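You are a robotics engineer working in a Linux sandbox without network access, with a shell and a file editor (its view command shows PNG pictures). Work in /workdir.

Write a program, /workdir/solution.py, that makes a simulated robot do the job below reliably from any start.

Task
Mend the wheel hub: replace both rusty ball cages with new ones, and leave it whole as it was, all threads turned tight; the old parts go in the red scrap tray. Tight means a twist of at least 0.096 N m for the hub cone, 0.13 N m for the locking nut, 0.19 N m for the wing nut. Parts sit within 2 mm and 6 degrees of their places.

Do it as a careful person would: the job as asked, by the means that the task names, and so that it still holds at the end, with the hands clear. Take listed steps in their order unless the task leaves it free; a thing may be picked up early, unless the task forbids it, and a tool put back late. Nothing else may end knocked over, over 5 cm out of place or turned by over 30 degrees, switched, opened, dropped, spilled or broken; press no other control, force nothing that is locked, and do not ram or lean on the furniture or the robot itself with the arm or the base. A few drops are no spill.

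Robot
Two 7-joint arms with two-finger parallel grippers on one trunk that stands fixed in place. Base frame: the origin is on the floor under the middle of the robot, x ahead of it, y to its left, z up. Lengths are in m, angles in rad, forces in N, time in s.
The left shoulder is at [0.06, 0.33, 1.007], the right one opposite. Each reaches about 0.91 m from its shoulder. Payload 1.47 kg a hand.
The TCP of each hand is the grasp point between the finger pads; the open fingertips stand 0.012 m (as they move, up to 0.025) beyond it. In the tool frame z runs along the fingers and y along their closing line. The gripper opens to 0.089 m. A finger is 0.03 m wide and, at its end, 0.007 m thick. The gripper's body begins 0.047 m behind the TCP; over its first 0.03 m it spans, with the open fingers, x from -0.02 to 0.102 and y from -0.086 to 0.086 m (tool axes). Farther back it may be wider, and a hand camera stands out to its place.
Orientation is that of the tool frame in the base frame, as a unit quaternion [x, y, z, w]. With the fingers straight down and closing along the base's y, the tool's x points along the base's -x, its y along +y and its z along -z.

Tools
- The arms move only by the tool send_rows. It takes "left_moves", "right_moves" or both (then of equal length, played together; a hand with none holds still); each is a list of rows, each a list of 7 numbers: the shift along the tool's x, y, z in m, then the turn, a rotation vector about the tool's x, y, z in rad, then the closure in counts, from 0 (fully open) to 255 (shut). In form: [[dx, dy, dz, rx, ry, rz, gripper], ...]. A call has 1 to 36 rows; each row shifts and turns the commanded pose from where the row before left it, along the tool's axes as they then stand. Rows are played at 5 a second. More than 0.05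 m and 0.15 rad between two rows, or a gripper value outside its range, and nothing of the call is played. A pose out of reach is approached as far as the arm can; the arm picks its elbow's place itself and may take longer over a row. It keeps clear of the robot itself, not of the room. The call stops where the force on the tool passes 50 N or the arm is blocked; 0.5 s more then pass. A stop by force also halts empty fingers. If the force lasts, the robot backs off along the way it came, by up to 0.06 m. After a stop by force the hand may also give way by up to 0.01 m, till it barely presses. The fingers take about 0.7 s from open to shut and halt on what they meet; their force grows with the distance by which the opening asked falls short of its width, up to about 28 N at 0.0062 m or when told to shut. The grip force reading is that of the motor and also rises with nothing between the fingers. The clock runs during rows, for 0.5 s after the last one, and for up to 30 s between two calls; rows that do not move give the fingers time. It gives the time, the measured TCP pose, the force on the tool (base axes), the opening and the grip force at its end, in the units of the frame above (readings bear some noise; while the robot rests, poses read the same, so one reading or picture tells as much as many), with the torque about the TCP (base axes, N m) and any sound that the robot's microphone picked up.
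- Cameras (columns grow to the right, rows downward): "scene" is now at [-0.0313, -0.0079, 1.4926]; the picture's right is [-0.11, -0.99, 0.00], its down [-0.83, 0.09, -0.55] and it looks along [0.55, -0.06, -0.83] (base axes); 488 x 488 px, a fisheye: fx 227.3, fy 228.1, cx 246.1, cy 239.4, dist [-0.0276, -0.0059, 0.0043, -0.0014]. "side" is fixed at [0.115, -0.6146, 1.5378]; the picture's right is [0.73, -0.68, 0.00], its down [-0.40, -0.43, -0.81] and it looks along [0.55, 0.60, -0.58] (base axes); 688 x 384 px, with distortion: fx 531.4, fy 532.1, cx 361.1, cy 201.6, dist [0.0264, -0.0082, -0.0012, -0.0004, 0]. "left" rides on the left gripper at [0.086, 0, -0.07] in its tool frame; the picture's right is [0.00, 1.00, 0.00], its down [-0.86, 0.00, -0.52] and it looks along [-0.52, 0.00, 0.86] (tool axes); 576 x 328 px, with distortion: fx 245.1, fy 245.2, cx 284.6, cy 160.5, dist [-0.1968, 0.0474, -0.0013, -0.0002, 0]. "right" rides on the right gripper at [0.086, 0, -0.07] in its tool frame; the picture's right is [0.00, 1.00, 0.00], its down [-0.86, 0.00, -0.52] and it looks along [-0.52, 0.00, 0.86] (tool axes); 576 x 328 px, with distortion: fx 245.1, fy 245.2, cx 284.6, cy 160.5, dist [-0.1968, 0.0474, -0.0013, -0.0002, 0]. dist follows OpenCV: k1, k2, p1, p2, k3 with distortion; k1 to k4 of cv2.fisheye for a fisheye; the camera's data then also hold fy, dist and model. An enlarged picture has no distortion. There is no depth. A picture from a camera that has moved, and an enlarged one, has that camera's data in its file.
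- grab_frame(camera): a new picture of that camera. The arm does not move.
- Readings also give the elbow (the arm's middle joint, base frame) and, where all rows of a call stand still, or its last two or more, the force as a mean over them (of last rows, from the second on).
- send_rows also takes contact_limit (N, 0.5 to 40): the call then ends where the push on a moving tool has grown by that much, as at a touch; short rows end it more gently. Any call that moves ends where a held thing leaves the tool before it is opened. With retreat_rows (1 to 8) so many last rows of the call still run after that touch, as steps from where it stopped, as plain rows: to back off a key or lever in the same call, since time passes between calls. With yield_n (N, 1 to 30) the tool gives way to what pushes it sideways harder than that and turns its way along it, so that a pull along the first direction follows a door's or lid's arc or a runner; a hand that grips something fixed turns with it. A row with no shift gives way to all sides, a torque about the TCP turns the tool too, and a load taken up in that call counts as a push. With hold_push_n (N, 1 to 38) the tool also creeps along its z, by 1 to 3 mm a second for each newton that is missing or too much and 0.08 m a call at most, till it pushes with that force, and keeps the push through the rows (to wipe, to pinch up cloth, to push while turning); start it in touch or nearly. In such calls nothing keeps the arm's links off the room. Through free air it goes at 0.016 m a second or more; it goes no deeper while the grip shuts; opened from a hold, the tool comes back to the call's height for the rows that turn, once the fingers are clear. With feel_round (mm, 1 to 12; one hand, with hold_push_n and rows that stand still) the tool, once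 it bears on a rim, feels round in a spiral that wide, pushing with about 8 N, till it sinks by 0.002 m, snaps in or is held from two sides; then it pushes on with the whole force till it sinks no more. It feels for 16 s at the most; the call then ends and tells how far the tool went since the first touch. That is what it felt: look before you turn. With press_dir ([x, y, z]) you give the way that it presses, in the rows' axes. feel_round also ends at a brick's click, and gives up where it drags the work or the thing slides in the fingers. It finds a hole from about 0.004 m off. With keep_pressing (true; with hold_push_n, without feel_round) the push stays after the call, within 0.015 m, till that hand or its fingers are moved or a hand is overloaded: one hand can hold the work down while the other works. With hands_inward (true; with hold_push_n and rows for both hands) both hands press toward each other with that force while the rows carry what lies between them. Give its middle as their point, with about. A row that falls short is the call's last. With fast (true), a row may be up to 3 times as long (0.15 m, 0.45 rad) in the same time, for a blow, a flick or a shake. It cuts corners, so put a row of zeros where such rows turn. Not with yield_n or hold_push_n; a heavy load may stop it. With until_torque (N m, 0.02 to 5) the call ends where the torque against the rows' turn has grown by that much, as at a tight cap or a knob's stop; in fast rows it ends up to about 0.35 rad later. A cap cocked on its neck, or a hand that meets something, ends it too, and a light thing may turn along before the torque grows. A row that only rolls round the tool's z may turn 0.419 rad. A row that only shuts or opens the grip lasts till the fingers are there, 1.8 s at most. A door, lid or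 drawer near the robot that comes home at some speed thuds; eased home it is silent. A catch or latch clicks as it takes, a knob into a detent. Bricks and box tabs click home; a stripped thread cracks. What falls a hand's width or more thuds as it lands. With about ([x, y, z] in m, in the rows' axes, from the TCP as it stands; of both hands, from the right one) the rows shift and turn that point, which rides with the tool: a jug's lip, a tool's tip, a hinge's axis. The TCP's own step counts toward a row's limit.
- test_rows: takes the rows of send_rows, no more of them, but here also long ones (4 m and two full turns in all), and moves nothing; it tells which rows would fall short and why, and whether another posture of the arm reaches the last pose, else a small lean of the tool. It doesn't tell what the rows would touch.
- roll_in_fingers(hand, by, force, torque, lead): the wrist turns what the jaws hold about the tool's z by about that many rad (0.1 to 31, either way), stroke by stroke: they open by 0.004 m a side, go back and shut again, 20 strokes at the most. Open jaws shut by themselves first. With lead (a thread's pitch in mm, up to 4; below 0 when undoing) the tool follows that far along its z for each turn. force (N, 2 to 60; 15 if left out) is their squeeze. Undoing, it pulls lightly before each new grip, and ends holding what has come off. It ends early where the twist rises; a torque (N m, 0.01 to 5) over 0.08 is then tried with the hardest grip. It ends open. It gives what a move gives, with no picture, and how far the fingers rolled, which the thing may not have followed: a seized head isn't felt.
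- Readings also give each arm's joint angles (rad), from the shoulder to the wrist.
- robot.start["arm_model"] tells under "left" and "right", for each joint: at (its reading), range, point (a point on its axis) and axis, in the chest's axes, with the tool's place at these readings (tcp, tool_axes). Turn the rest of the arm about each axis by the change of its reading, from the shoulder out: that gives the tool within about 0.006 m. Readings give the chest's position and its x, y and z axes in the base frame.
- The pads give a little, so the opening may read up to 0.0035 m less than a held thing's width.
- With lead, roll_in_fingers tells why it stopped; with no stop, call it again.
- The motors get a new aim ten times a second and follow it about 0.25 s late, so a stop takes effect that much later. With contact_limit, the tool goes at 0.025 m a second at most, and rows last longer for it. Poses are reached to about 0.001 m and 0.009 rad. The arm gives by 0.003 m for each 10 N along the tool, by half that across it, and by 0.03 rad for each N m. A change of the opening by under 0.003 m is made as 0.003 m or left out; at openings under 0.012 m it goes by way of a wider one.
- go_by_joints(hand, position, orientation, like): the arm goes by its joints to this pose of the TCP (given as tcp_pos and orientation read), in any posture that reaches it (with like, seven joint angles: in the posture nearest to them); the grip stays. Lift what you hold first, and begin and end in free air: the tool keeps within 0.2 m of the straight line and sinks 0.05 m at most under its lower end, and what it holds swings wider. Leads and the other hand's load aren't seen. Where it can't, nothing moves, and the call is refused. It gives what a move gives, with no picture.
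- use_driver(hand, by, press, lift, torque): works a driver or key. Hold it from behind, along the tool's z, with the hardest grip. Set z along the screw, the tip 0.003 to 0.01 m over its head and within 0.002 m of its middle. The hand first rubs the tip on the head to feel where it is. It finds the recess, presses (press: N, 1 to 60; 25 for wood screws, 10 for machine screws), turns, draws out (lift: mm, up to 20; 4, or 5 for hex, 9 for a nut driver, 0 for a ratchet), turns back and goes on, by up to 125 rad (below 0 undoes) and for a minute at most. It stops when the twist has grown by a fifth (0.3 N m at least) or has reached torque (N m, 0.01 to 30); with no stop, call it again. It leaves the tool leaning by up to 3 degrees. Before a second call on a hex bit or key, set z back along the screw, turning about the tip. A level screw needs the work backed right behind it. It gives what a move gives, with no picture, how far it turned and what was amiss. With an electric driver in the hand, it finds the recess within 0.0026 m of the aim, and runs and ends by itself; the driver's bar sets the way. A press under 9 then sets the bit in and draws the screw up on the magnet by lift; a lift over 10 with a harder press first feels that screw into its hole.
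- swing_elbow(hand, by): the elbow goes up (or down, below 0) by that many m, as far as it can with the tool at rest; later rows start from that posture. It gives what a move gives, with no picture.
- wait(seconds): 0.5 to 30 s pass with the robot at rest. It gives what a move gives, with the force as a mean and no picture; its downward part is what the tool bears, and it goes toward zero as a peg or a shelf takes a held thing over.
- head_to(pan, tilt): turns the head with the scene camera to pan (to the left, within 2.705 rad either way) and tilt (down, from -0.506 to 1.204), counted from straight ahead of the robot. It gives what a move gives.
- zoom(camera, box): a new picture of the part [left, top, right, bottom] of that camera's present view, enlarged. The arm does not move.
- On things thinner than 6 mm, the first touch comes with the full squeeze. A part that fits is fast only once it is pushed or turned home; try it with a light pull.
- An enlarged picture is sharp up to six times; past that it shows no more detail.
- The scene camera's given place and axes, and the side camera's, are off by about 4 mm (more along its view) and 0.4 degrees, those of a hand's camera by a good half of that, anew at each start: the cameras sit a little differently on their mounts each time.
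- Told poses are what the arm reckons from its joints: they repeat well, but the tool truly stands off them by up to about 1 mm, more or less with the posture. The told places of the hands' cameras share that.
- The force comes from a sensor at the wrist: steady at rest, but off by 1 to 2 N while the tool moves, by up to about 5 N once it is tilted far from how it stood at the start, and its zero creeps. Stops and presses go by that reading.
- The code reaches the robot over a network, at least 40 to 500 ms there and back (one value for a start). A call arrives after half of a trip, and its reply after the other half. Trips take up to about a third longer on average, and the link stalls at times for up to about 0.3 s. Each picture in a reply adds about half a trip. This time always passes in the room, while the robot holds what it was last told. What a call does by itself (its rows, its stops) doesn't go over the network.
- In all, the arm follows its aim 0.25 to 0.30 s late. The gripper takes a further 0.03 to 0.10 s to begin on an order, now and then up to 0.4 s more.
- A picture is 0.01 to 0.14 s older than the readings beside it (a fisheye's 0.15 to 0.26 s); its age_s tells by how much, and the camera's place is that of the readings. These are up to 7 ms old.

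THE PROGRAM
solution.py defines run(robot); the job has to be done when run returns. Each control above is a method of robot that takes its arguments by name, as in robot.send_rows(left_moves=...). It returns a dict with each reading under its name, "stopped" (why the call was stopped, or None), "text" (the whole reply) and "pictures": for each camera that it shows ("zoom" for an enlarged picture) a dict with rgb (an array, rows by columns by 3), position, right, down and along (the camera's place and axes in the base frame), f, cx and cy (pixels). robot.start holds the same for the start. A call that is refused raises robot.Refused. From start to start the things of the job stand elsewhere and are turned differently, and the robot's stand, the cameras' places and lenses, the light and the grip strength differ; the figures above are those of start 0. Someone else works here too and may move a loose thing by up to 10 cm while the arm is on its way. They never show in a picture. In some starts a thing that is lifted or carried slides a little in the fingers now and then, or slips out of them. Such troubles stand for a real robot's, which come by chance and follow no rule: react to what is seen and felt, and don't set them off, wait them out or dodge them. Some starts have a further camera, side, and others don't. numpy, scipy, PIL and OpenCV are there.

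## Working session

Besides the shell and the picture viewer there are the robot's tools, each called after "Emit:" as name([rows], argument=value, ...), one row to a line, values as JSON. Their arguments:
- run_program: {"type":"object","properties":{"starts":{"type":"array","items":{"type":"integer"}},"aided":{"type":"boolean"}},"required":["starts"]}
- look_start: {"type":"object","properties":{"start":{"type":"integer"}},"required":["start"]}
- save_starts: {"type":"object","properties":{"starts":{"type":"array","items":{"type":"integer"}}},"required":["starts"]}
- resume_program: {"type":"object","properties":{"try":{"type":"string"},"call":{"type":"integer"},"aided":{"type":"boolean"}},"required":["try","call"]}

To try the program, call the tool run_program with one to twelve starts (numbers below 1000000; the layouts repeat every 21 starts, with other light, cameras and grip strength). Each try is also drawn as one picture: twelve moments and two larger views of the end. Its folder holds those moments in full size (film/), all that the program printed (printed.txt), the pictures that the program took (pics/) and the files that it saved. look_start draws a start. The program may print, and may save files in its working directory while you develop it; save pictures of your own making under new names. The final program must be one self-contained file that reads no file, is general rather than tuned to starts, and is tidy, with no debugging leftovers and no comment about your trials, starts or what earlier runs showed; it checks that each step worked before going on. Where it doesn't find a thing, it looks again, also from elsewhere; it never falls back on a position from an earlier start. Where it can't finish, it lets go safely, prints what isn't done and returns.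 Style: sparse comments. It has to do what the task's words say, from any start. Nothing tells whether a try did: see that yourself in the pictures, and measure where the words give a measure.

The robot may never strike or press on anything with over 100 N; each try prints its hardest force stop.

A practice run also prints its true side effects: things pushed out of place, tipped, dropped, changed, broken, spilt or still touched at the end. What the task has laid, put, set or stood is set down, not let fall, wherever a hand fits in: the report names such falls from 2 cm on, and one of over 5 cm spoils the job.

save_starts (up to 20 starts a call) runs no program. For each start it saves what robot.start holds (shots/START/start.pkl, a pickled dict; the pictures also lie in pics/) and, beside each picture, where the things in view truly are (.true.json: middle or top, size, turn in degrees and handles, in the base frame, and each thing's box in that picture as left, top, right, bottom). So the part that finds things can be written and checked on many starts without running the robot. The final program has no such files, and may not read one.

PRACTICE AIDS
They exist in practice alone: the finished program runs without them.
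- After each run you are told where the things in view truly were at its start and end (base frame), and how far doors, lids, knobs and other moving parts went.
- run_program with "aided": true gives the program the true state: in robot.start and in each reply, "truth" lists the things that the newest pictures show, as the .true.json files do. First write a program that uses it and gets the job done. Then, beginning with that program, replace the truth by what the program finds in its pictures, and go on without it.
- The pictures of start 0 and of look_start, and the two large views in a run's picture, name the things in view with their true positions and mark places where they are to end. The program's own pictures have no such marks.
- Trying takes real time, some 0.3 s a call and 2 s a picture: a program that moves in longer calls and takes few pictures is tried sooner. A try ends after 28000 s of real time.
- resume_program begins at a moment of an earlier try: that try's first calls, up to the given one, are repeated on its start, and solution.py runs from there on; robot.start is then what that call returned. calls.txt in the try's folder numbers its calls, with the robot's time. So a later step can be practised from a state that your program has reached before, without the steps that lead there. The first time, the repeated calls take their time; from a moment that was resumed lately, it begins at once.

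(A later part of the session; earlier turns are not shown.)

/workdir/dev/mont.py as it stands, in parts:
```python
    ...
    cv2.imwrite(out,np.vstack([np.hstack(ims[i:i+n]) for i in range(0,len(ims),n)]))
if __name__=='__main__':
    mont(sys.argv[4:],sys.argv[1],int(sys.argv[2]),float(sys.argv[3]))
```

Emit:
run_program(starts=[0,1,10], aided=true)

```text
start 0: the program ran to its end; ended at 973 s after 531 calls; force stops 2, the hardest at 70 N; side effects: hb jig was pushed out of place; picture: runs/008_start0/film.png
truly, at the start (base frame, m): new ball cage middle [0.545, 0.0, 0.774], turned -90.0 degrees; hub shell middle [0.65, 0.15, 0.85], turned -90.0 degrees; new ball cage middle [0.545, -0.06, 0.774], turned -90.0 degrees; dust shield middle [0.65, 0.15, 0.898], turned -90.0 degrees; locking nut middle [0.65, 0.15, 0.909], turned -90.0 degrees; wing nut middle [0.65, 0.15, 0.925], turned -90.0 degrees; red scrap tray top [0.653, -0.016, 0.763], turned -19.0 degrees; red scrap tray middle [0.653, -0.016, 0.771], turned -19.0 degrees
truly, at the end (base frame, m): new ball cage middle [0.545, -0.001, 0.774], turned -91.0 degrees; hub shell middle [0.66, -0.027, 0.85], turned -142.0 degrees; new ball cage middle [0.656, 0.163, 0.762], turned -105.0 degrees; dust shield middle [0.644, 0.135, 0.765], turned -95.0 degrees; hub cone middle [0.635, 0.109, 0.766], turned -27.0 degrees; locking nut middle [0.621, 0.184, 0.763], turned 179.0 degrees; wing nut middle [0.624, 0.168, 0.769], turned -144.0 degrees; rusty ball cage middle [0.661, -0.027, 0.886], turned -142.0 degrees; red scrap tray top [0.597, -0.145, 0.763], turned -43.0 degrees; hub board middle [0.61, 0.149, 0.767], turned -90.0 degrees; axle jig middle [0.66, -0.027,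 0.848], turned -142.0 degrees; red scrap tray middle [0.597, -0.145, 0.771], turned -43.0 degrees; spare pedal middle [0.53, -0.556, 0.761], turned -4.0 degrees; spare pedal platform middle [0.526, -0.611, 0.761], turned to 0.0 degrees (shut 0.0, open 360.0)
truly, parts that move: spare pedal platform turns from 0 (shut) to 360 (open) degrees: 0 at the start, 0 to 0 on the way, 0 at the end; pliers handle turns from -6 (shut) to 32 (open) degrees: -0 at the start, -0 to -0 on the way, -0 at the end; fourth length of chain turns from -100 (shut) to 100 (open) degrees: 0 at the start, 0 to 0 on the way, 0 at the end; fifth length of chain turns from -100 (shut) to 100 (open) degrees: -0 at the start, -0 to -0 on the way, -0 at the end; third length of chain turns from -100 (shut) to 100 (open) degrees: -0 at the start, -0 to -0 on the way, -0 at the end; second length of chain turns from -100 (shut) to 100 (open) degrees: -0 at the start, -0 to -0 on the way, -0 at the end; derailleur cage turns from 0 (shut) to 70 (open) degrees: -0 at the start, -0 to -0 on the way, -0 at the end; sixth length of chain turns from -100 (shut) to 100 (open) degrees: -0 at the start, -0 to -0 on the way, -0 at the end
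  1   0 187] y-90 t0
 640 seated -0.1    [  0.3  -0.2 159.9] w34.8 F [0.0, 0.2, -0.1] Tz 0.01  | dust s [  1   0 140] y-90 t0
 645 fetch          [-112.5   -2.3   74.1] w30.8 F [-0.1, 0.1, 0.1] Tz 0.01  | lockin [-115   -1    4] y-144 t0
 649 grip           [-114.7    0.    26.7] w16.8 F [0.0, 0.1, -0.3] Tz 0.02  | lockin [-115    0    4] y-144 t0
 660 above 2        [-1.000e-01  1.000e-01  2.081e+02] w16.8 F [-0.1, 0.1, -0.3] Tz 0.02  | lockin [ -1   1 186] y163 t1
 665 seated -0.5    [ -0.2   0.3 178.2] w16.8 F [-0.1, 0.1, -0.5] Tz 0.02  | lockin [  0   1 155] y163 t1
 669  turn 0        [ -0.6   0.6 179.3] w16.8 F [0.4, 0.2, -0.6] Tz 0.01  | lockin [ -1   1 157] y-137 t0
 679  turn 1        [  2.2  -2.2 182.4] w0.0 F [0.4, -0.5, 0.1] Tz 0.02  | lockin [-25  30   4] y178 t180
 687  turn 2        [  1.6  -2.7 187.7] w0.0 F [-0.1, 0.3, -0.2] Tz 0.02  | lockin [-25  30   4] y178 t180
 799  k=15 dz=86.2  [  1.9  -2.9 258.9] w0.0 F [0.1, 0.0, -0.3] Tz 0.0  | lockin [-25  30   4] y178 t180
     torques [0.0, 0.01, 0.0, 0.0, 0.0, 0.0, -0.01, 0.0, 0.0, 0.0, 0.01, 0.0, 0.01, 0.01]
 813  tight         [  1.9  -2.9 259.3] w0.0 F [0.0, 0.1, -0.1] Tz 0.01  | lockin [-25  30   4] y178 t180
 816  done          [  1.5  -2.4 222.2] w30.8 F [0.1, 0.0, -0.4] Tz 0.01  | lockin [-25  30   4] y178 t180
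 821 fetch          [-113.4   57.7   73.7] w34.0 F [0.2, -0.1, -0.3] Tz 0.01  | wing n [-115   58   11] y169 t0
 828 grip           [-115.9   59.4   25.6] w18.4 F [0.2, -0.1, -0.1] Tz 0.02  | wing n [-115   60   11] y170 t0
 838 above 1        [  0.4   0.  207.2] w18.4 F [0.1, 0.3, 0.1] Tz 0.01  | wing n [  0  -1 196] y58 t1
 842 seated -0.2    [ 6.000e-01 -1.000e-01  1.854e+02] w18.4 F [0.3, 0.0, 0.1] Tz 0.02  | wing n [  0  -1 175] y58 t1
 845  turn 0        [  0.7   0.3 186.1] w18.4 F [0.2, 0.1, -0.1] Tz -0.01  | wing n [  1   1 175] y-122 t0
 852  turn 1        [  2.1  -3.1 190.9] w0.0 F [0.2, -0.1, 0.0] Tz 0.0  | wing n [-26  18  10] y-144 t90
 859  turn 2        [  2.1  -2.5 195.5] w0.0 F [0.2, -0.1, 0.2] Tz 0.02  | wing n [-26  18  10] y-144 t90
 952  k=15 dz=89.3  [  1.9  -3.1 268.9] w0.0 F [0.2, -0.3, 0.4] Tz 0.0  | wing n [-26  18  10] y-144 t90
     torques [0.0, 0.01, 0.0, 0.0, 0.0, 0.01, 0.0, 0.0, 0.01, 0.01, 0.01, 0.01, 0.01, 0.01]
 966  tight         [  2.1  -3.2 268.9] w0.0 F [0.0, -0.4, 0.4] Tz 0.01  | wing n [-26  18  10] y-144 t90
 969  done          [  1.9  -3.1 223.4] w32.8 F [-0.2, -0.3, 0.6] Tz 0.0  | wing n [-26  18  10] y-144 t90
real 1149.515990972519

start 1: the program ran to its end; ended at 1017 s after 526 calls; force stops 3, the hardest at 62 N; side effects: hb jig was pushed out of place; picture: runs/008_start1/film.png
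truly, at the start (base frame, m): new ball cage middle [0.545, 0.1, 0.774], turned -90.0 degrees; hub shell middle [0.65, 0.25, 0.85], turned -90.0 degrees; new ball cage middle [0.545, 0.04, 0.774], turned -90.0 degrees; dust shield middle [0.65, 0.25, 0.898], turned -90.0 degrees; locking nut middle [0.65, 0.25, 0.909], turned -90.0 degrees; wing nut middle [0.65, 0.25, 0.925], turned -90.0 degrees; red scrap tray top [0.642, 0.066, 0.763], turned 98.0 degrees; red scrap tray middle [0.642, 0.066, 0.771], turned 98.0 degrees
truly, at the end (base frame, m): new ball cage middle [0.545, 0.11, 0.77], turned -85.0 degrees; hub shell middle [0.655, 0.047, 0.85], turned -147.0 degrees; new ball cage middle [0.654, 0.235, 0.762], turned -71.0 degrees; dust shield middle [0.636, 0.264, 0.765], turned -103.0 degrees; hub cone middle [0.647, 0.308, 0.769], turned 133.0 degrees; locking nut middle [0.684, 0.256, 0.763], turned -93.0 degrees; wing nut middle [0.679, 0.199, 0.767], turned -165.0 degrees; rusty ball cage middle [0.655, 0.047, 0.886], turned -153.0 degrees; red scrap tray top [0.574, -0.098, 0.763], turned 71.0 degrees; hub board middle [0.61, 0.249, 0.767], turned -90.0 degrees; axle jig middle [0.655, 0.047, 0.848], turned -151.0 degrees; spare pedal middle [0.53, -0.456, 0.761], turned -4.0 degrees; spare pedal platform middle [0.526, -0.511, 0.761], turned to 0.0 degrees (shut 0.0, open 360.0); red scrap tray middle [0.574, -0.098, 0.771], turned 71.0 degrees
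truly, parts that move: spare pedal platform turns from 0 (shut) to 360 (open) degrees: 0 at the start, 0 to 0 on the way, 0 at the end; pliers handle turns from -6 (shut) to 32 (open) degrees: -0 at the start, -0 to -0 on the way, -0 at the end; fourth length of chain turns from -100 (shut) to 100 (open) degrees: 0 at the start, 0 to 0 on the way, 0 at the end; third length of chain turns from -100 (shut) to 100 (open) degrees: -0 at the start, -0 to -0 on the way, -0 at the end; second length of chain turns from -100 (shut) to 100 (open) degrees: -0 at the start, -0 to -0 on the way, -0 at the end; derailleur cage turns from 0 (shut) to 70 (open) degrees: -0 at the start, -0 to -0 on the way, -0 at the end; fifth length of chain turns from -100 (shut) to 100 (open) degrees: -0 at the start, -0 to -0 on the way, -0 at the end
6  -1.3 155.4] w34.4 F [0.7, -0.2, -0.3] Tz -0.01  | dust s [ -1  -1 135] y-92 t0
 677 fetch          [-116.2   -0.2   71.4] w30.7 F [0.6, -0.1, -0.3] Tz -0.01  | lockin [-115    0    3] y-144 t0
 682 grip           [-115.7    0.5   27.1] w16.8 F [0.6, -0.1, -0.3] Tz -0.01  | lockin [-115    1    3] y-144 t0
 691 above 0        [ 2.000e-01 -1.300e+00  2.078e+02] w16.8 F [0.8, -0.5, -0.2] Tz -0.01  | lockin [  2  -1 184] y172 t0
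 696 seated -3.2    [  0.   -0.8 175.9] w16.8 F [0.5, -0.5, -0.2] Tz 0.0  | lockin [  1   0 152] y172 t0
 700  turn 0        [  0.   -1.1 173.9] w16.8 F [1.0, -0.6, -0.5] Tz 0.0  | lockin [  1   0 150] y-127 t0
 709  turn 1        [  0.   -1.5 170.3] w0.0 F [0.5, -0.5, -0.1] Tz -0.01  | lockin [34  6  3] y-93 t180
 718  turn 2        [ -0.4  -1.1 168.7] w0.0 F [0.7, 0.0, -0.2] Tz 0.0  | lockin [34  6  3] y-93 t180
 832  k=15 dz=-31.7 [ -0.3  -0.9 141.4] w0.0 F [0.8, -0.2, -0.3] Tz -0.02  | lockin [34  6  3] y-93 t180
     torques [-0.01, -0.02, -0.01, -0.02, -0.01, -0.01, -0.02, -0.01, -0.01, -0.02, -0.02, -0.01, -0.02, -0.01]
 847  tight         [  0.3  -0.7 141.7] w0.0 F [0.6, -0.3, -0.2] Tz -0.01  | lockin [34  6  3] y-93 t180
 850  done          [  0.   -1.  219.7] w30.7 F [0.6, -0.1, -0.3] Tz -0.01  | lockin [34  6  3] y-93 t180
 857 fetch          [-114.8   60.1   69.7] w33.9 F [0.6, -0.2, -0.4] Tz -0.01  | wing n [-116   60   10] y170 t0
 862 grip           [-115.3   60.3   25.3] w18.4 F [0.8, -0.5, -0.1] Tz 0.0  | wing n [-116   61   11] y170 t0
 875 above 3        [  0.   -1.4 206.7] w18.4 F [0.7, -0.5, -0.1] Tz -0.02  | wing n [  1   0 192] y67 t0
 880 seated -3.6    [  0.4  -1.5 181.7] w18.4 F [0.9, -0.3, -0.4] Tz 0.0  | wing n [  1   0 167] y67 t0
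 883  turn 0        [  0.6  -1.5 179.5] w18.4 F [1.1, -0.9, -0.5] Tz -0.01  | wing n [  1  -1 165] y-113 t0
 891  turn 1        [  0.4  -1.8 177.8] w0.0 F [0.9, -0.5, -0.3] Tz -0.01  | wing n [ 29 -51   7] y-165 t126
 898  turn 2        [  0.9  -0.9 176.5] w0.0 F [1.1, -0.2, -0.5] Tz -0.01  | wing n [ 29 -51   7] y-165 t126
 994  k=15 dz=-16.7 [  0.7  -1.6 162.6] w0.0 F [0.6, -0.4, -0.4] Tz -0.02  | wing n [ 29 -51   7] y-165 t126
     torques [-0.01, -0.02, -0.01, -0.01, -0.01, -0.02, -0.02, -0.01, -0.02, -0.02, -0.02, -0.02, -0.01, -0.01]
1010  tight         [  0.8  -1.1 162.6] w0.0 F [0.9, -0.3, 0.0] Tz -0.01  | wing n [ 29 -51   7] y-165 t126
1012  done          [  0.7  -1.5 219.6] w32.8 F [0.7, 0.0, -0.5] Tz -0.01  | wing n [ 29 -51   7] y-165 t126
real 1210.6406807899475

start 10: the program crashed; ended at 333 s after 179 calls; force stops 0; side effects: hb jig was pushed out of place; picture: runs/008_start10/film.png
truly, at the start (base frame, m): new ball cage middle [0.595, -0.05, 0.774], turned -90.0 degrees; hub shell middle [0.7, 0.1, 0.85], turned -90.0 degrees; new ball cage middle [0.595, -0.11, 0.774], turned -90.0 degrees; dust shield middle [0.7, 0.1, 0.898], turned -90.0 degrees; locking nut middle [0.7, 0.1, 0.909], turned -90.0 degrees; wing nut middle [0.7, 0.1, 0.925], turned -90.0 degrees; red scrap tray top [0.715, -0.13, 0.763], turned -90.0 degrees
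truly, at the end (base frame, m): new ball cage middle [0.595, -0.05, 0.774], turned -90.0 degrees; hub shell middle [0.714, -0.051, 0.85], turned -164.0 degrees; new ball cage middle [0.595, -0.11, 0.774], turned -90.0 degrees; dust shield middle [0.584, 0.04, 0.765], turned -89.0 degrees; hub cone middle [0.664, 0.298, 0.766], turned -67.0 degrees; locking nut middle [0.584, 0.099, 0.763], turned -144.0 degrees; wing nut middle [0.586, 0.159, 0.77], turned 165.0 degrees; rusty ball cage middle [0.713, -0.052, 0.886], turned -163.0 degrees; red scrap tray top [0.718, -0.274, 0.763], turned -75.0 degrees; hub board middle [0.66, 0.099, 0.767], turned -90.0 degrees; axle jig middle [0.713, -0.053, 0.848], turned -161.0 degrees; box spanner middle [0.928, 0.052, 0.767], turned -72.0 degrees; pliers handle middle [0.924, -0.04, 0.755], turned to -0.0 degrees (shut -6.0, open 32.0); pliers middle [0.916, -0.044, 0.755], turned -90.0 degrees; crank bolt middle [1.061, 0.068, 0.761], turned -90.0 degrees; red scrap tray middle [0.718, -0.274, 0.771], turned -75.0 degrees
truly, parts that move: pliers handle turns from -6 (shut) to 32 (open) degrees: -0 at the start, -0 to -0 on the way, -0 at the end; fourth length of chain turns from -100 (shut) to 100 (open) degrees: 0 at the start, 0 to 0 on the way, 0 at the end; fifth length of chain turns from -100 (shut) to 100 (open) degrees: -0 at the start, -0 to -0 on the way, -0 at the end; third length of chain turns from -100 (shut) to 100 (open) degrees: -0 at the start, -0 to -0 on the way, -0 at the end; sixth length of chain turns from -100 (shut) to 100 (open) degrees: -0 at the start, -0 to -0 on the way, -0 at the end
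| hub co [-36 199   7] y-67 t0
 316 rim 0.5        [  0.4   0.7 152.2] w29.3 F [-0.5, 0.0, 0.2] Tz -0.02 stopped in row 7 (left hand): the force on the tool changed by as much | 
 317 grip upper     [  1.3   0.8 156. ] w9.1 F [0.5, 0.0, 4.8] Tz 0.01  | rusty  [  0   0 127] y-91 t0
 318 LIFT STOP      [  1.3   0.8 156. ] w9.1 F [2.4, -0.9, -0.5] Tz 0.04 stopped in row 4 (left hand): the force on the tool changed by as much | 
 320 LIFT STOP      [  1.2   0.8 156. ] w9.1 F [1.9, -0.5, -0.7] Tz 0.07 stopped in row 3 (left hand): the force on the tool changed by as much | 
 321 LIFT STOP      [  1.2   0.8 156.1] w9.1 F [3.2, -1.0, -1.0] Tz 0.03 stopped in row 3 (left hand): the force on the tool changed by as much | 
 321 held           [  1.2   0.8 156.1] w9.1 F [3.2, -1.0, -1.0] Tz 0.03 stopped in row 3 (left hand): the force on the tool changed by as much | rusty  [  0   0 127] y-91 t0
 323 tray           [   6.8 -218.9  156.5] w9.1 F [-1.3, 12.8, 3.1] Tz 0.08  | rusty  [  16 -222  127] y-142 t1; red sc [  18 -374   12] y-75 t0
 326 in tray        [   6.8 -219.   156.5] w9.1 F [1.0, 0.6, -0.2] Tz -0.03 stopped in row 2 (left hand): the force on the tool changed by as much | rusty  [  16 -222  127] y-142 t1
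 328 left           [   6.3 -218.3  167.9] w36.0 F [-0.3, 0.1, -0.3] Tz -0.01  | rusty  [  15 -222  127] y-142 t0
Traceback (most recent call last):
  File "solution.py", line 277, in run
    Job(robot).run()
    ~~~~~~~~~~~~~~^^
  File "solution.py", line 236, in run
    a.go(p); a.settle(p); a.jaws(255); s.log('grip shell', 'hub shell')
             ~~~~~~~~^^^
  File "solution.py", line 64, in settle
    s.play([(s.p + e + 0.002 * UP, R or s.R, s.grip), (s.p + e, R or s.R, s.grip), (s.p + e, R or s.R, s.grip)])
    ~~~~~~^^^^^^^^^^^^^^^^^^^^^^^^^^^^^^^^^^^^^^^^^^^^^^^^^^^^^^^^^^^^^^^^^^^^^^^^^^^^^^^^^^^^^^^^^^^^^^^^^^^^^^
  File "solution.py", line 39, in play
    s.last = s.robot.send_rows(**{s.hand + '_moves': rows}, **opt)
             ~~~~~~~~~~~~~~~~~^^^^^^^^^^^^^^^^^^^^^^^^^^^^^^^^^^^^
Refused: row 1 steps farther than a row can; nothing moved
```

```bash
cd /workdir/runs/; for s in 0 1; do sed -n '1,/grip upper/p' 008_start$s/printed.txt | sed 's/  */ /g; s/stopped in row//; s/(left hand): the force on the tool changed by as much//' | cut -c1-150; echo; done; grep -E "hub \[|off|^B|set " 008_start10/printed.txt | sed 's/  */ /g' | cut -c1-100
```

```text
 23 axle top [5.000e-01 2.000e-01 2.022e+02] w0.0 F [-0.3, 0.3, 0.9] Tz -0.01  7  | 
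B 0.7589413601349979
 28 grip wing [-1.000e-01 -1.000e-01 1.812e+02] w18.8 F [-1.4, -0.1, 0.4] Tz -0.01 | wing n [ 0 0 166] y-90 t0
 29 break [-1.000e-01 -2.000e-01 1.812e+02] w18.8 F [0.2, 0.2, 0.1] Tz -0.07 | wing n [ 0 0 166] y-90 t0
 112 off 6.45 [ 0. -0.2 189.2] w18.8 F [0.0, -0.1, -0.1] Tz 0.0 | wing n [ 0 0 174] y53 t1
hub [0.07 0. ] [0.09273618 0.09486833]
 116 held [-3.000e-01 2.000e-01 2.152e+02] w18.4 F [-0.3, 0.0, 0.5] Tz 0.0 | wing n [ 0 0 202] y-123 t0
 120 over [-115.5 59. 37.3] w18.4 F [-0.7, 0.0, 0.2] Tz 0.0 | wing n [-115 59 24] y169 t0
 122 set -1.2 [-115.6 59.1 25.3] w18.4 F [-0.1, 0.3, 0.4] Tz 0.0  9  | wing n [-115 59 12] y169 t1
 124 parked [-115.8 59.1 70.3] w30.8 F [-0.4, 0.0, 0.2] Tz -0.01 | wing n [-115 59 11] y169 t0
 129 grip lock [ 1.000e-01 -2.000e-01 1.715e+02] w16.8 F [-0.2, -0.7, 0.2] Tz 0.01 | lockin [ 0 0 150] y-90 t0
 131 break [ 1.000e-01 -2.000e-01 1.716e+02] w17.2 F [0.4, 0.3, 0.5] Tz -0.17 | lockin [ 0 0 150] y-82 t0
 192 off 6.70 [ 0.6 -0.4 181.2] w17.2 F [0.1, 0.3, -0.2] Tz 0.0 | lockin [ 0 0 158] y163 t0
 197 held [ 0.6 0. 215.2] w17.2 F [0.3, 0.5, 0.3] Tz 0.01 | lockin [ 0 0 192] y-136 t0
 199 over [-114.6 0. 37.8] w17.2 F [0.2, 0.1, -0.1] Tz -0.01 | lockin [-115 0 15] y-144 t0
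 201 set 0.5 [-114.6 0. 26.5] w17.2 F [0.3, 0.2, 0.5] Tz 0.0  8  | lockin [-115 0 4] y-144 t0
 203 parked [-115.5 -0.7 71.6] w29.1 F [0.0, 0.0, 0.0] Tz 0.0 | lockin [-115 0 4] y-144 t0
 207 grip shield [ -0.9 -0.4 159.4] w34.8 F [0.0, 0.0, 0.1] Tz 0.0 | dust s [ 0 0 139] y-90 t0
 210 held [ -0.5 -0.6 215.6] w34.8 F [0.1, 0.0, -0.2] Tz 0.0 | dust s [ 0 0 196] y-90 t0
 212 over [-115.2 -59.9 38.1] w34.8 F [-0.1, 0.1, 0.5] Tz 0.0 | dust s [-114 -60 18] y-90 t0
 214 set 0.6 [-114.9 -60.3 26.6] w34.8 F [-0.1, 0.3, 0.5] Tz 0.0  9  | dust s [-114 -60 7] y-90 t0
 216 parked [-115. -59.9 71.2] w46.0 F [-0.1, 0.3, 0.3] Tz -0.01 | dust s [-114 -60 6] y-90 t0
 223 grip hub [ 1.000e-01 -1.000e-01 1.592e+02] w16.8 F [0.3, -0.7, 0.1] Tz 0.0 | hub co [ 0 0 135] y-90 t0
 224 break [ 0.000e+00 -1.000e-01 1.592e+02] w17.2 F [0.0, -0.5, 0.1] Tz -0.16 | hub co [ 0 0 135] y-82 t0
 268 off 5.04 [ 0.3 0.3 166.7] w16.8 F [0.1, 0.2, 0.0] Tz 0.0 | hub co [ 0 0 141] y-77 t0
 273 held [-2.000e-01 -1.000e-01 2.153e+02] w16.8 F [-0.3, -0.4, -0.4] Tz 0.0 | hub co [ 0 0 189] y-16 t0
 277 over [-35.4 200. 43.2] w16.8 F [0.4, -0.1, 0.1] Tz 0.0 | hub co [-35 200 16] y-7 t1
 278 set 2.5 [-35. 199.4 34. ] w16.8 F [0.1, 0.2, 0.5] Tz 0.01  7  | hub co [-35 199 7] y-7 t0
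 281 parked [-35.2 199.9 78.3] w29.1 F [-0.1, 0.1, 0.2] Tz 0.0 | hub co [-35 199 7] y-7 t0
 292 rim 0.4 [ 0.3 -0.2 152.1] w29.1 F [0.1, -0.1, 0.8] Tz 0.01  7  | 
 293 grip upper [1.400e+00 1.000e-01 1.557e+02] w9.2 F [0.6, 0.1, 5.2] Tz 0.0 | rusty [ 0 0 127] y-91 t0

 22 axle top [ -0.6 -0.4 203.2] w0.0 F [0.1, -0.1, 0.5] Tz 0.0  6  | 
B 0.759941360134998
 27 grip wing [-2.000e-01 -1.000e-01 1.805e+02] w18.9 F [-1.1, 0.0, -0.2] Tz -0.01 | wing n [ 0 0 165] y-90 t0
 29 break [ -0.3 -0.4 180.5] w18.9 F [-2.4, 0.0, 0.2] Tz -0.09 | wing n [ 0 0 165] y-90 t0
 115 off 6.48 [ 0.3 -1.3 190.2] w18.4 F [0.0, -0.4, -0.2] Tz 0.0 | wing n [ 1 0 175] y64 t0
hub [-0.09 -1.37] [0.10198039 0.0678233 ]
 119 held [ 0.3 -0.7 214.7] w18.4 F [0.2, -0.2, -0.2] Tz 0.0 | wing n [ 1 0 202] y-113 t0
 123 over [-115.6 60.5 38.4] w18.4 F [0.0, 0.0, -0.1] Tz 0.01 | wing n [-116 61 25] y170 t1
 126 set -1.3 [-114.9 60. 25.2] w18.4 F [0.3, -0.3, 0.4] Tz 0.0  9  | wing n [-115 61 12] y170 t1
 128 parked [-115.3 61.2 69.9] w30.4 F [0.4, -0.2, -0.1] Tz -0.01 | wing n [-115 61 10] y170 t0
 138 grip lock [ -0.2 -1.1 172. ] w16.8 F [0.1, 0.7, 0.1] Tz 0.02 | lockin [ 0 0 149] y-90 t0
 139 break [ -0.2 -1.1 172. ] w17.3 F [0.5, 0.4, -0.2] Tz -0.19 | lockin [ 0 0 149] y-82 t0
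 206 off 6.73 [ -1.5 -1.3 182. ] w16.8 F [-0.9, 1.8, -0.7] Tz 0.01 | lockin [ 0 -1 159] y172 t0
 211 held [ -1.3 -1.7 215.9] w16.8 F [0.2, -0.5, 0.0] Tz 0.0 | lockin [ 0 0 192] y-127 t0
 214 over [-116.9 0. 37.8] w16.8 F [0.5, -0.1, -0.3] Tz 0.0 | lockin [-116 1 14] y-144 t0
 216 set 1.0 [-115.7 0.2 27. ] w16.8 F [0.6, -0.2, 0.4] Tz 0.0  9  | lockin [-115 1 3] y-144 t0
 218 parked [-115.4 0.5 71.9] w29.1 F [0.0, 0.2, -0.3] Tz 0.01 | lockin [-115 1 3] y-144 t0
 225 grip shield [ 0. -1.3 159.4] w34.7 F [0.4, -0.3, -0.2] Tz -0.01 | dust s [ 0 0 138] y-90 t1
 228 held [ 0.3 -1.2 214.4] w34.7 F [0.6, -0.4, -0.3] Tz 0.0 | dust s [ 0 0 194] y-90 t1
 231 over [-114.3 -59.8 37.2] w34.7 F [0.6, -0.5, 0.1] Tz 0.0 | dust s [-115 -59 16] y-90 t1
 233 set 0.6 [-114.3 -59.3 26.6] w34.7 F [0.6, -0.2, 0.5] Tz 0.0  8  | dust s [-115 -59 6] y-90 t0
 236 parked [-114.7 -60.3 71.8] w46.1 F [0.3, -0.5, -0.3] Tz -0.01 | dust s [-115 -58 5] y-90 t0
 246 grip hub [ 1.000e-01 -1.100e+00 1.598e+02] w17.3 F [0.3, 0.0, 0.3] Tz 0.0 | hub co [ 0 0 134] y-90 t0
 247 break [ 1.000e-01 -1.100e+00 1.598e+02] w16.8 F [0.9, -0.1, -0.2] Tz -0.17 | hub co [ 0 0 134] y-82 t0
 293 off 5.06 [ -1.1 -1.6 166. ] w16.8 F [-0.6, 2.2, -1.0] Tz -0.01 | hub co [ 0 -1 139] y-68 t0
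 299 held [ -1.2 -2.6 214.7] w16.8 F [0.5, -0.1, 0.1] Tz 0.0 | hub co [ 0 -1 188] y-7 t0
 302 over [-35.9 199.2 43.7] w16.8 F [0.6, -0.1, 0.0] Tz 0.0 | hub co [-35 200 17] y-7 t0
 305 set 1.4 [-35.5 199.6 32.9] w16.8 F [0.8, -0.2, 0.6] Tz -0.01  8  | hub co [-35 201 6] y-7 t0
 307 parked [-36.4 199.7 77.9] w29.1 F [0.4, -0.5, 0.1] Tz -0.02 | hub co [-35 201 6] y-7 t0
 319 rim 0.7 [ 0.4 -1.8 152.4] w29.1 F [0.9, -0.3, 0.4] Tz -0.01  8  | 
 320 grip upper [ 1.4 -1. 156. ] w9.1 F [1.3, 1.7, 6.0] Tz 0.0 | rusty [ 0 -1 126] y-100 t0

B 0.7586413601349979
 122 off 6.45 [ 0.6 0.2 189.9] w18.7 F [-0.3, 0.0, -0.1] Tz -0.01 | wing n [ 0 -1 175] y50 t1
hub [0.47 0.57] [0.06 0.0509902]
 132 set 0.3 [-113.9 59.6 26.8] w18.7 F [-0.5, 0.7, 0.1] Tz -0.01 stopped in row 8 (left hand): the 
 205 off 6.70 [ 4.000e-01 -1.000e-01 1.818e+02] w16.8 F [-0.5, 0.1, 0.1] Tz -0.02 | lockin [ 0 -1 15
 215 set 1.3 [-114.5 -0.3 27.3] w16.8 F [-0.5, -0.1, 0.5] Tz 0.0 stopped in row 8 (left hand): the f
 234 set 0.4 [-115.5 -59.2 26.4] w34.8 F [-0.1, 0.5, 0.3] Tz 0.01 stopped in row 9 (left hand): the 
 297 off 5.86 [ 0.5 0.5 167.8] w16.8 F [-0.6, 0.0, -0.3] Tz -0.01 | hub co [ 0 -1 141] y-140 t0
 308 set 2.5 [-35.3 199.4 34. ] w16.8 F [-0.2, -0.1, 0.4] Tz -0.01 stopped in row 6 (left hand): the
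```

```bash
cd /workdir; ls runs/008_start0/*.pkl | xargs -n1 basename | tr '\n' ' '; cat > dev/pk.py <<'E'
import sys, pickle, cv2, numpy as np, glob
def pm(files, out, n=3, gamma=0.7, scale=1):
    ims=[]
    for f in files:
        im=pickle.load(open(f,'rb'))['rgb'][:,:,::-1]
        im=np.clip((im/255.)**gamma*255,0,255).astype(np.uint8)
        if scale!=1: im=cv2.resize(im,None,fx=scale,fy=scale,interpolation=cv2.INTER_AREA if scale<1 else cv2.INTER_CUBIC)
        cv2.putText(im,f.split('start')[-1][:-4],(4,16),0,0.5,(0,255,255),1); ims.append(im)
    H=max(i.shape[0] for i in ims); W=max(i.shape[1] for i in ims)
    ims=[cv2.copyMakeBorder(i,0,H-i.shape[0],0,W-i.shape[1],0) for i in ims]
    while len(ims)%n: ims.append(np.zeros_like(ims[0]))
    cv2.imwrite(out,np.vstack([np.hstack(ims[i:i+n]) for i in range(0,len(ims),n)]))
if __name__=='__main__':
    pm(sys.argv[3:],'/tmp/v/m.png',int(sys.argv[1]),scale=float(sys.argv[2]))
E
python3 dev/pk.py 2 1.4 runs/008_start0/*_upper.pkl runs/008_start0/*held_hub*.pkl runs/008_start0/*new1.pkl runs/003_start0/cages2.pkl; grep -n "" runs/008_start0/calls.txt | awk '$2>286 && $2<295' 
```

```text
p00_start.pkl p01_over1.pkl p02_over2.pkl p03_cal0.pkl p04_wing0.pkl p05_cal1.pkl p06_wing1.pkl p07_cal2.pkl p08_wing2.pkl p09_cal3.pkl p10_wing3.pkl p11_wing.pkl p12_held_wing.pkl p13_parked_wing.pkl p14_lock.pkl p15_held_lock.pkl p16_parked_lock.pkl p17_held_dust.pkl p18_parked_dust.pkl p19_hub .pkl p20_held_hub .pkl p21_parked_hub .pkl p22_upper.pkl p23_held_rusty.pkl p24_tray.pkl p25_tray_after.pkl p26_shell.pkl p27_held_hub .pkl p28_parked_hub .pkl p29_lower.pkl p30_held_rusty.pkl p31_tray.pkl p32_tray_after.pkl p33_bare.pkl p34_new0.pkl p35_onto_new .pkl p36_lower_new.pkl p37_fetch_hub .pkl p38_onto_hub .pkl p39_shell_on.pkl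 p40_new1.pkl p41_onto_new .pkl p42_upper_new.pkl p43_fetch_hub .pkl p44_onto_hub .pkl p45_done_hub .pkl p46_fetch_dust.pkl p47_onto_dust.pkl p48_fetch_lock.pkl p49_onto_lock.pkl p50_done_lock.pkl p51_fetch_wing.pkl p52_onto_wing.pkl p53_done_wing.pkl p54_end.pkl 153:153 286.2 s send_rows
154:154 287.4 s send_rows
155:155 288.6 s send_rows
156:156 289.8 s send_rows
157:157 291.8 s send_rows
158:158 293.0 s send_rows
159:159 294.3 s send_rows
```

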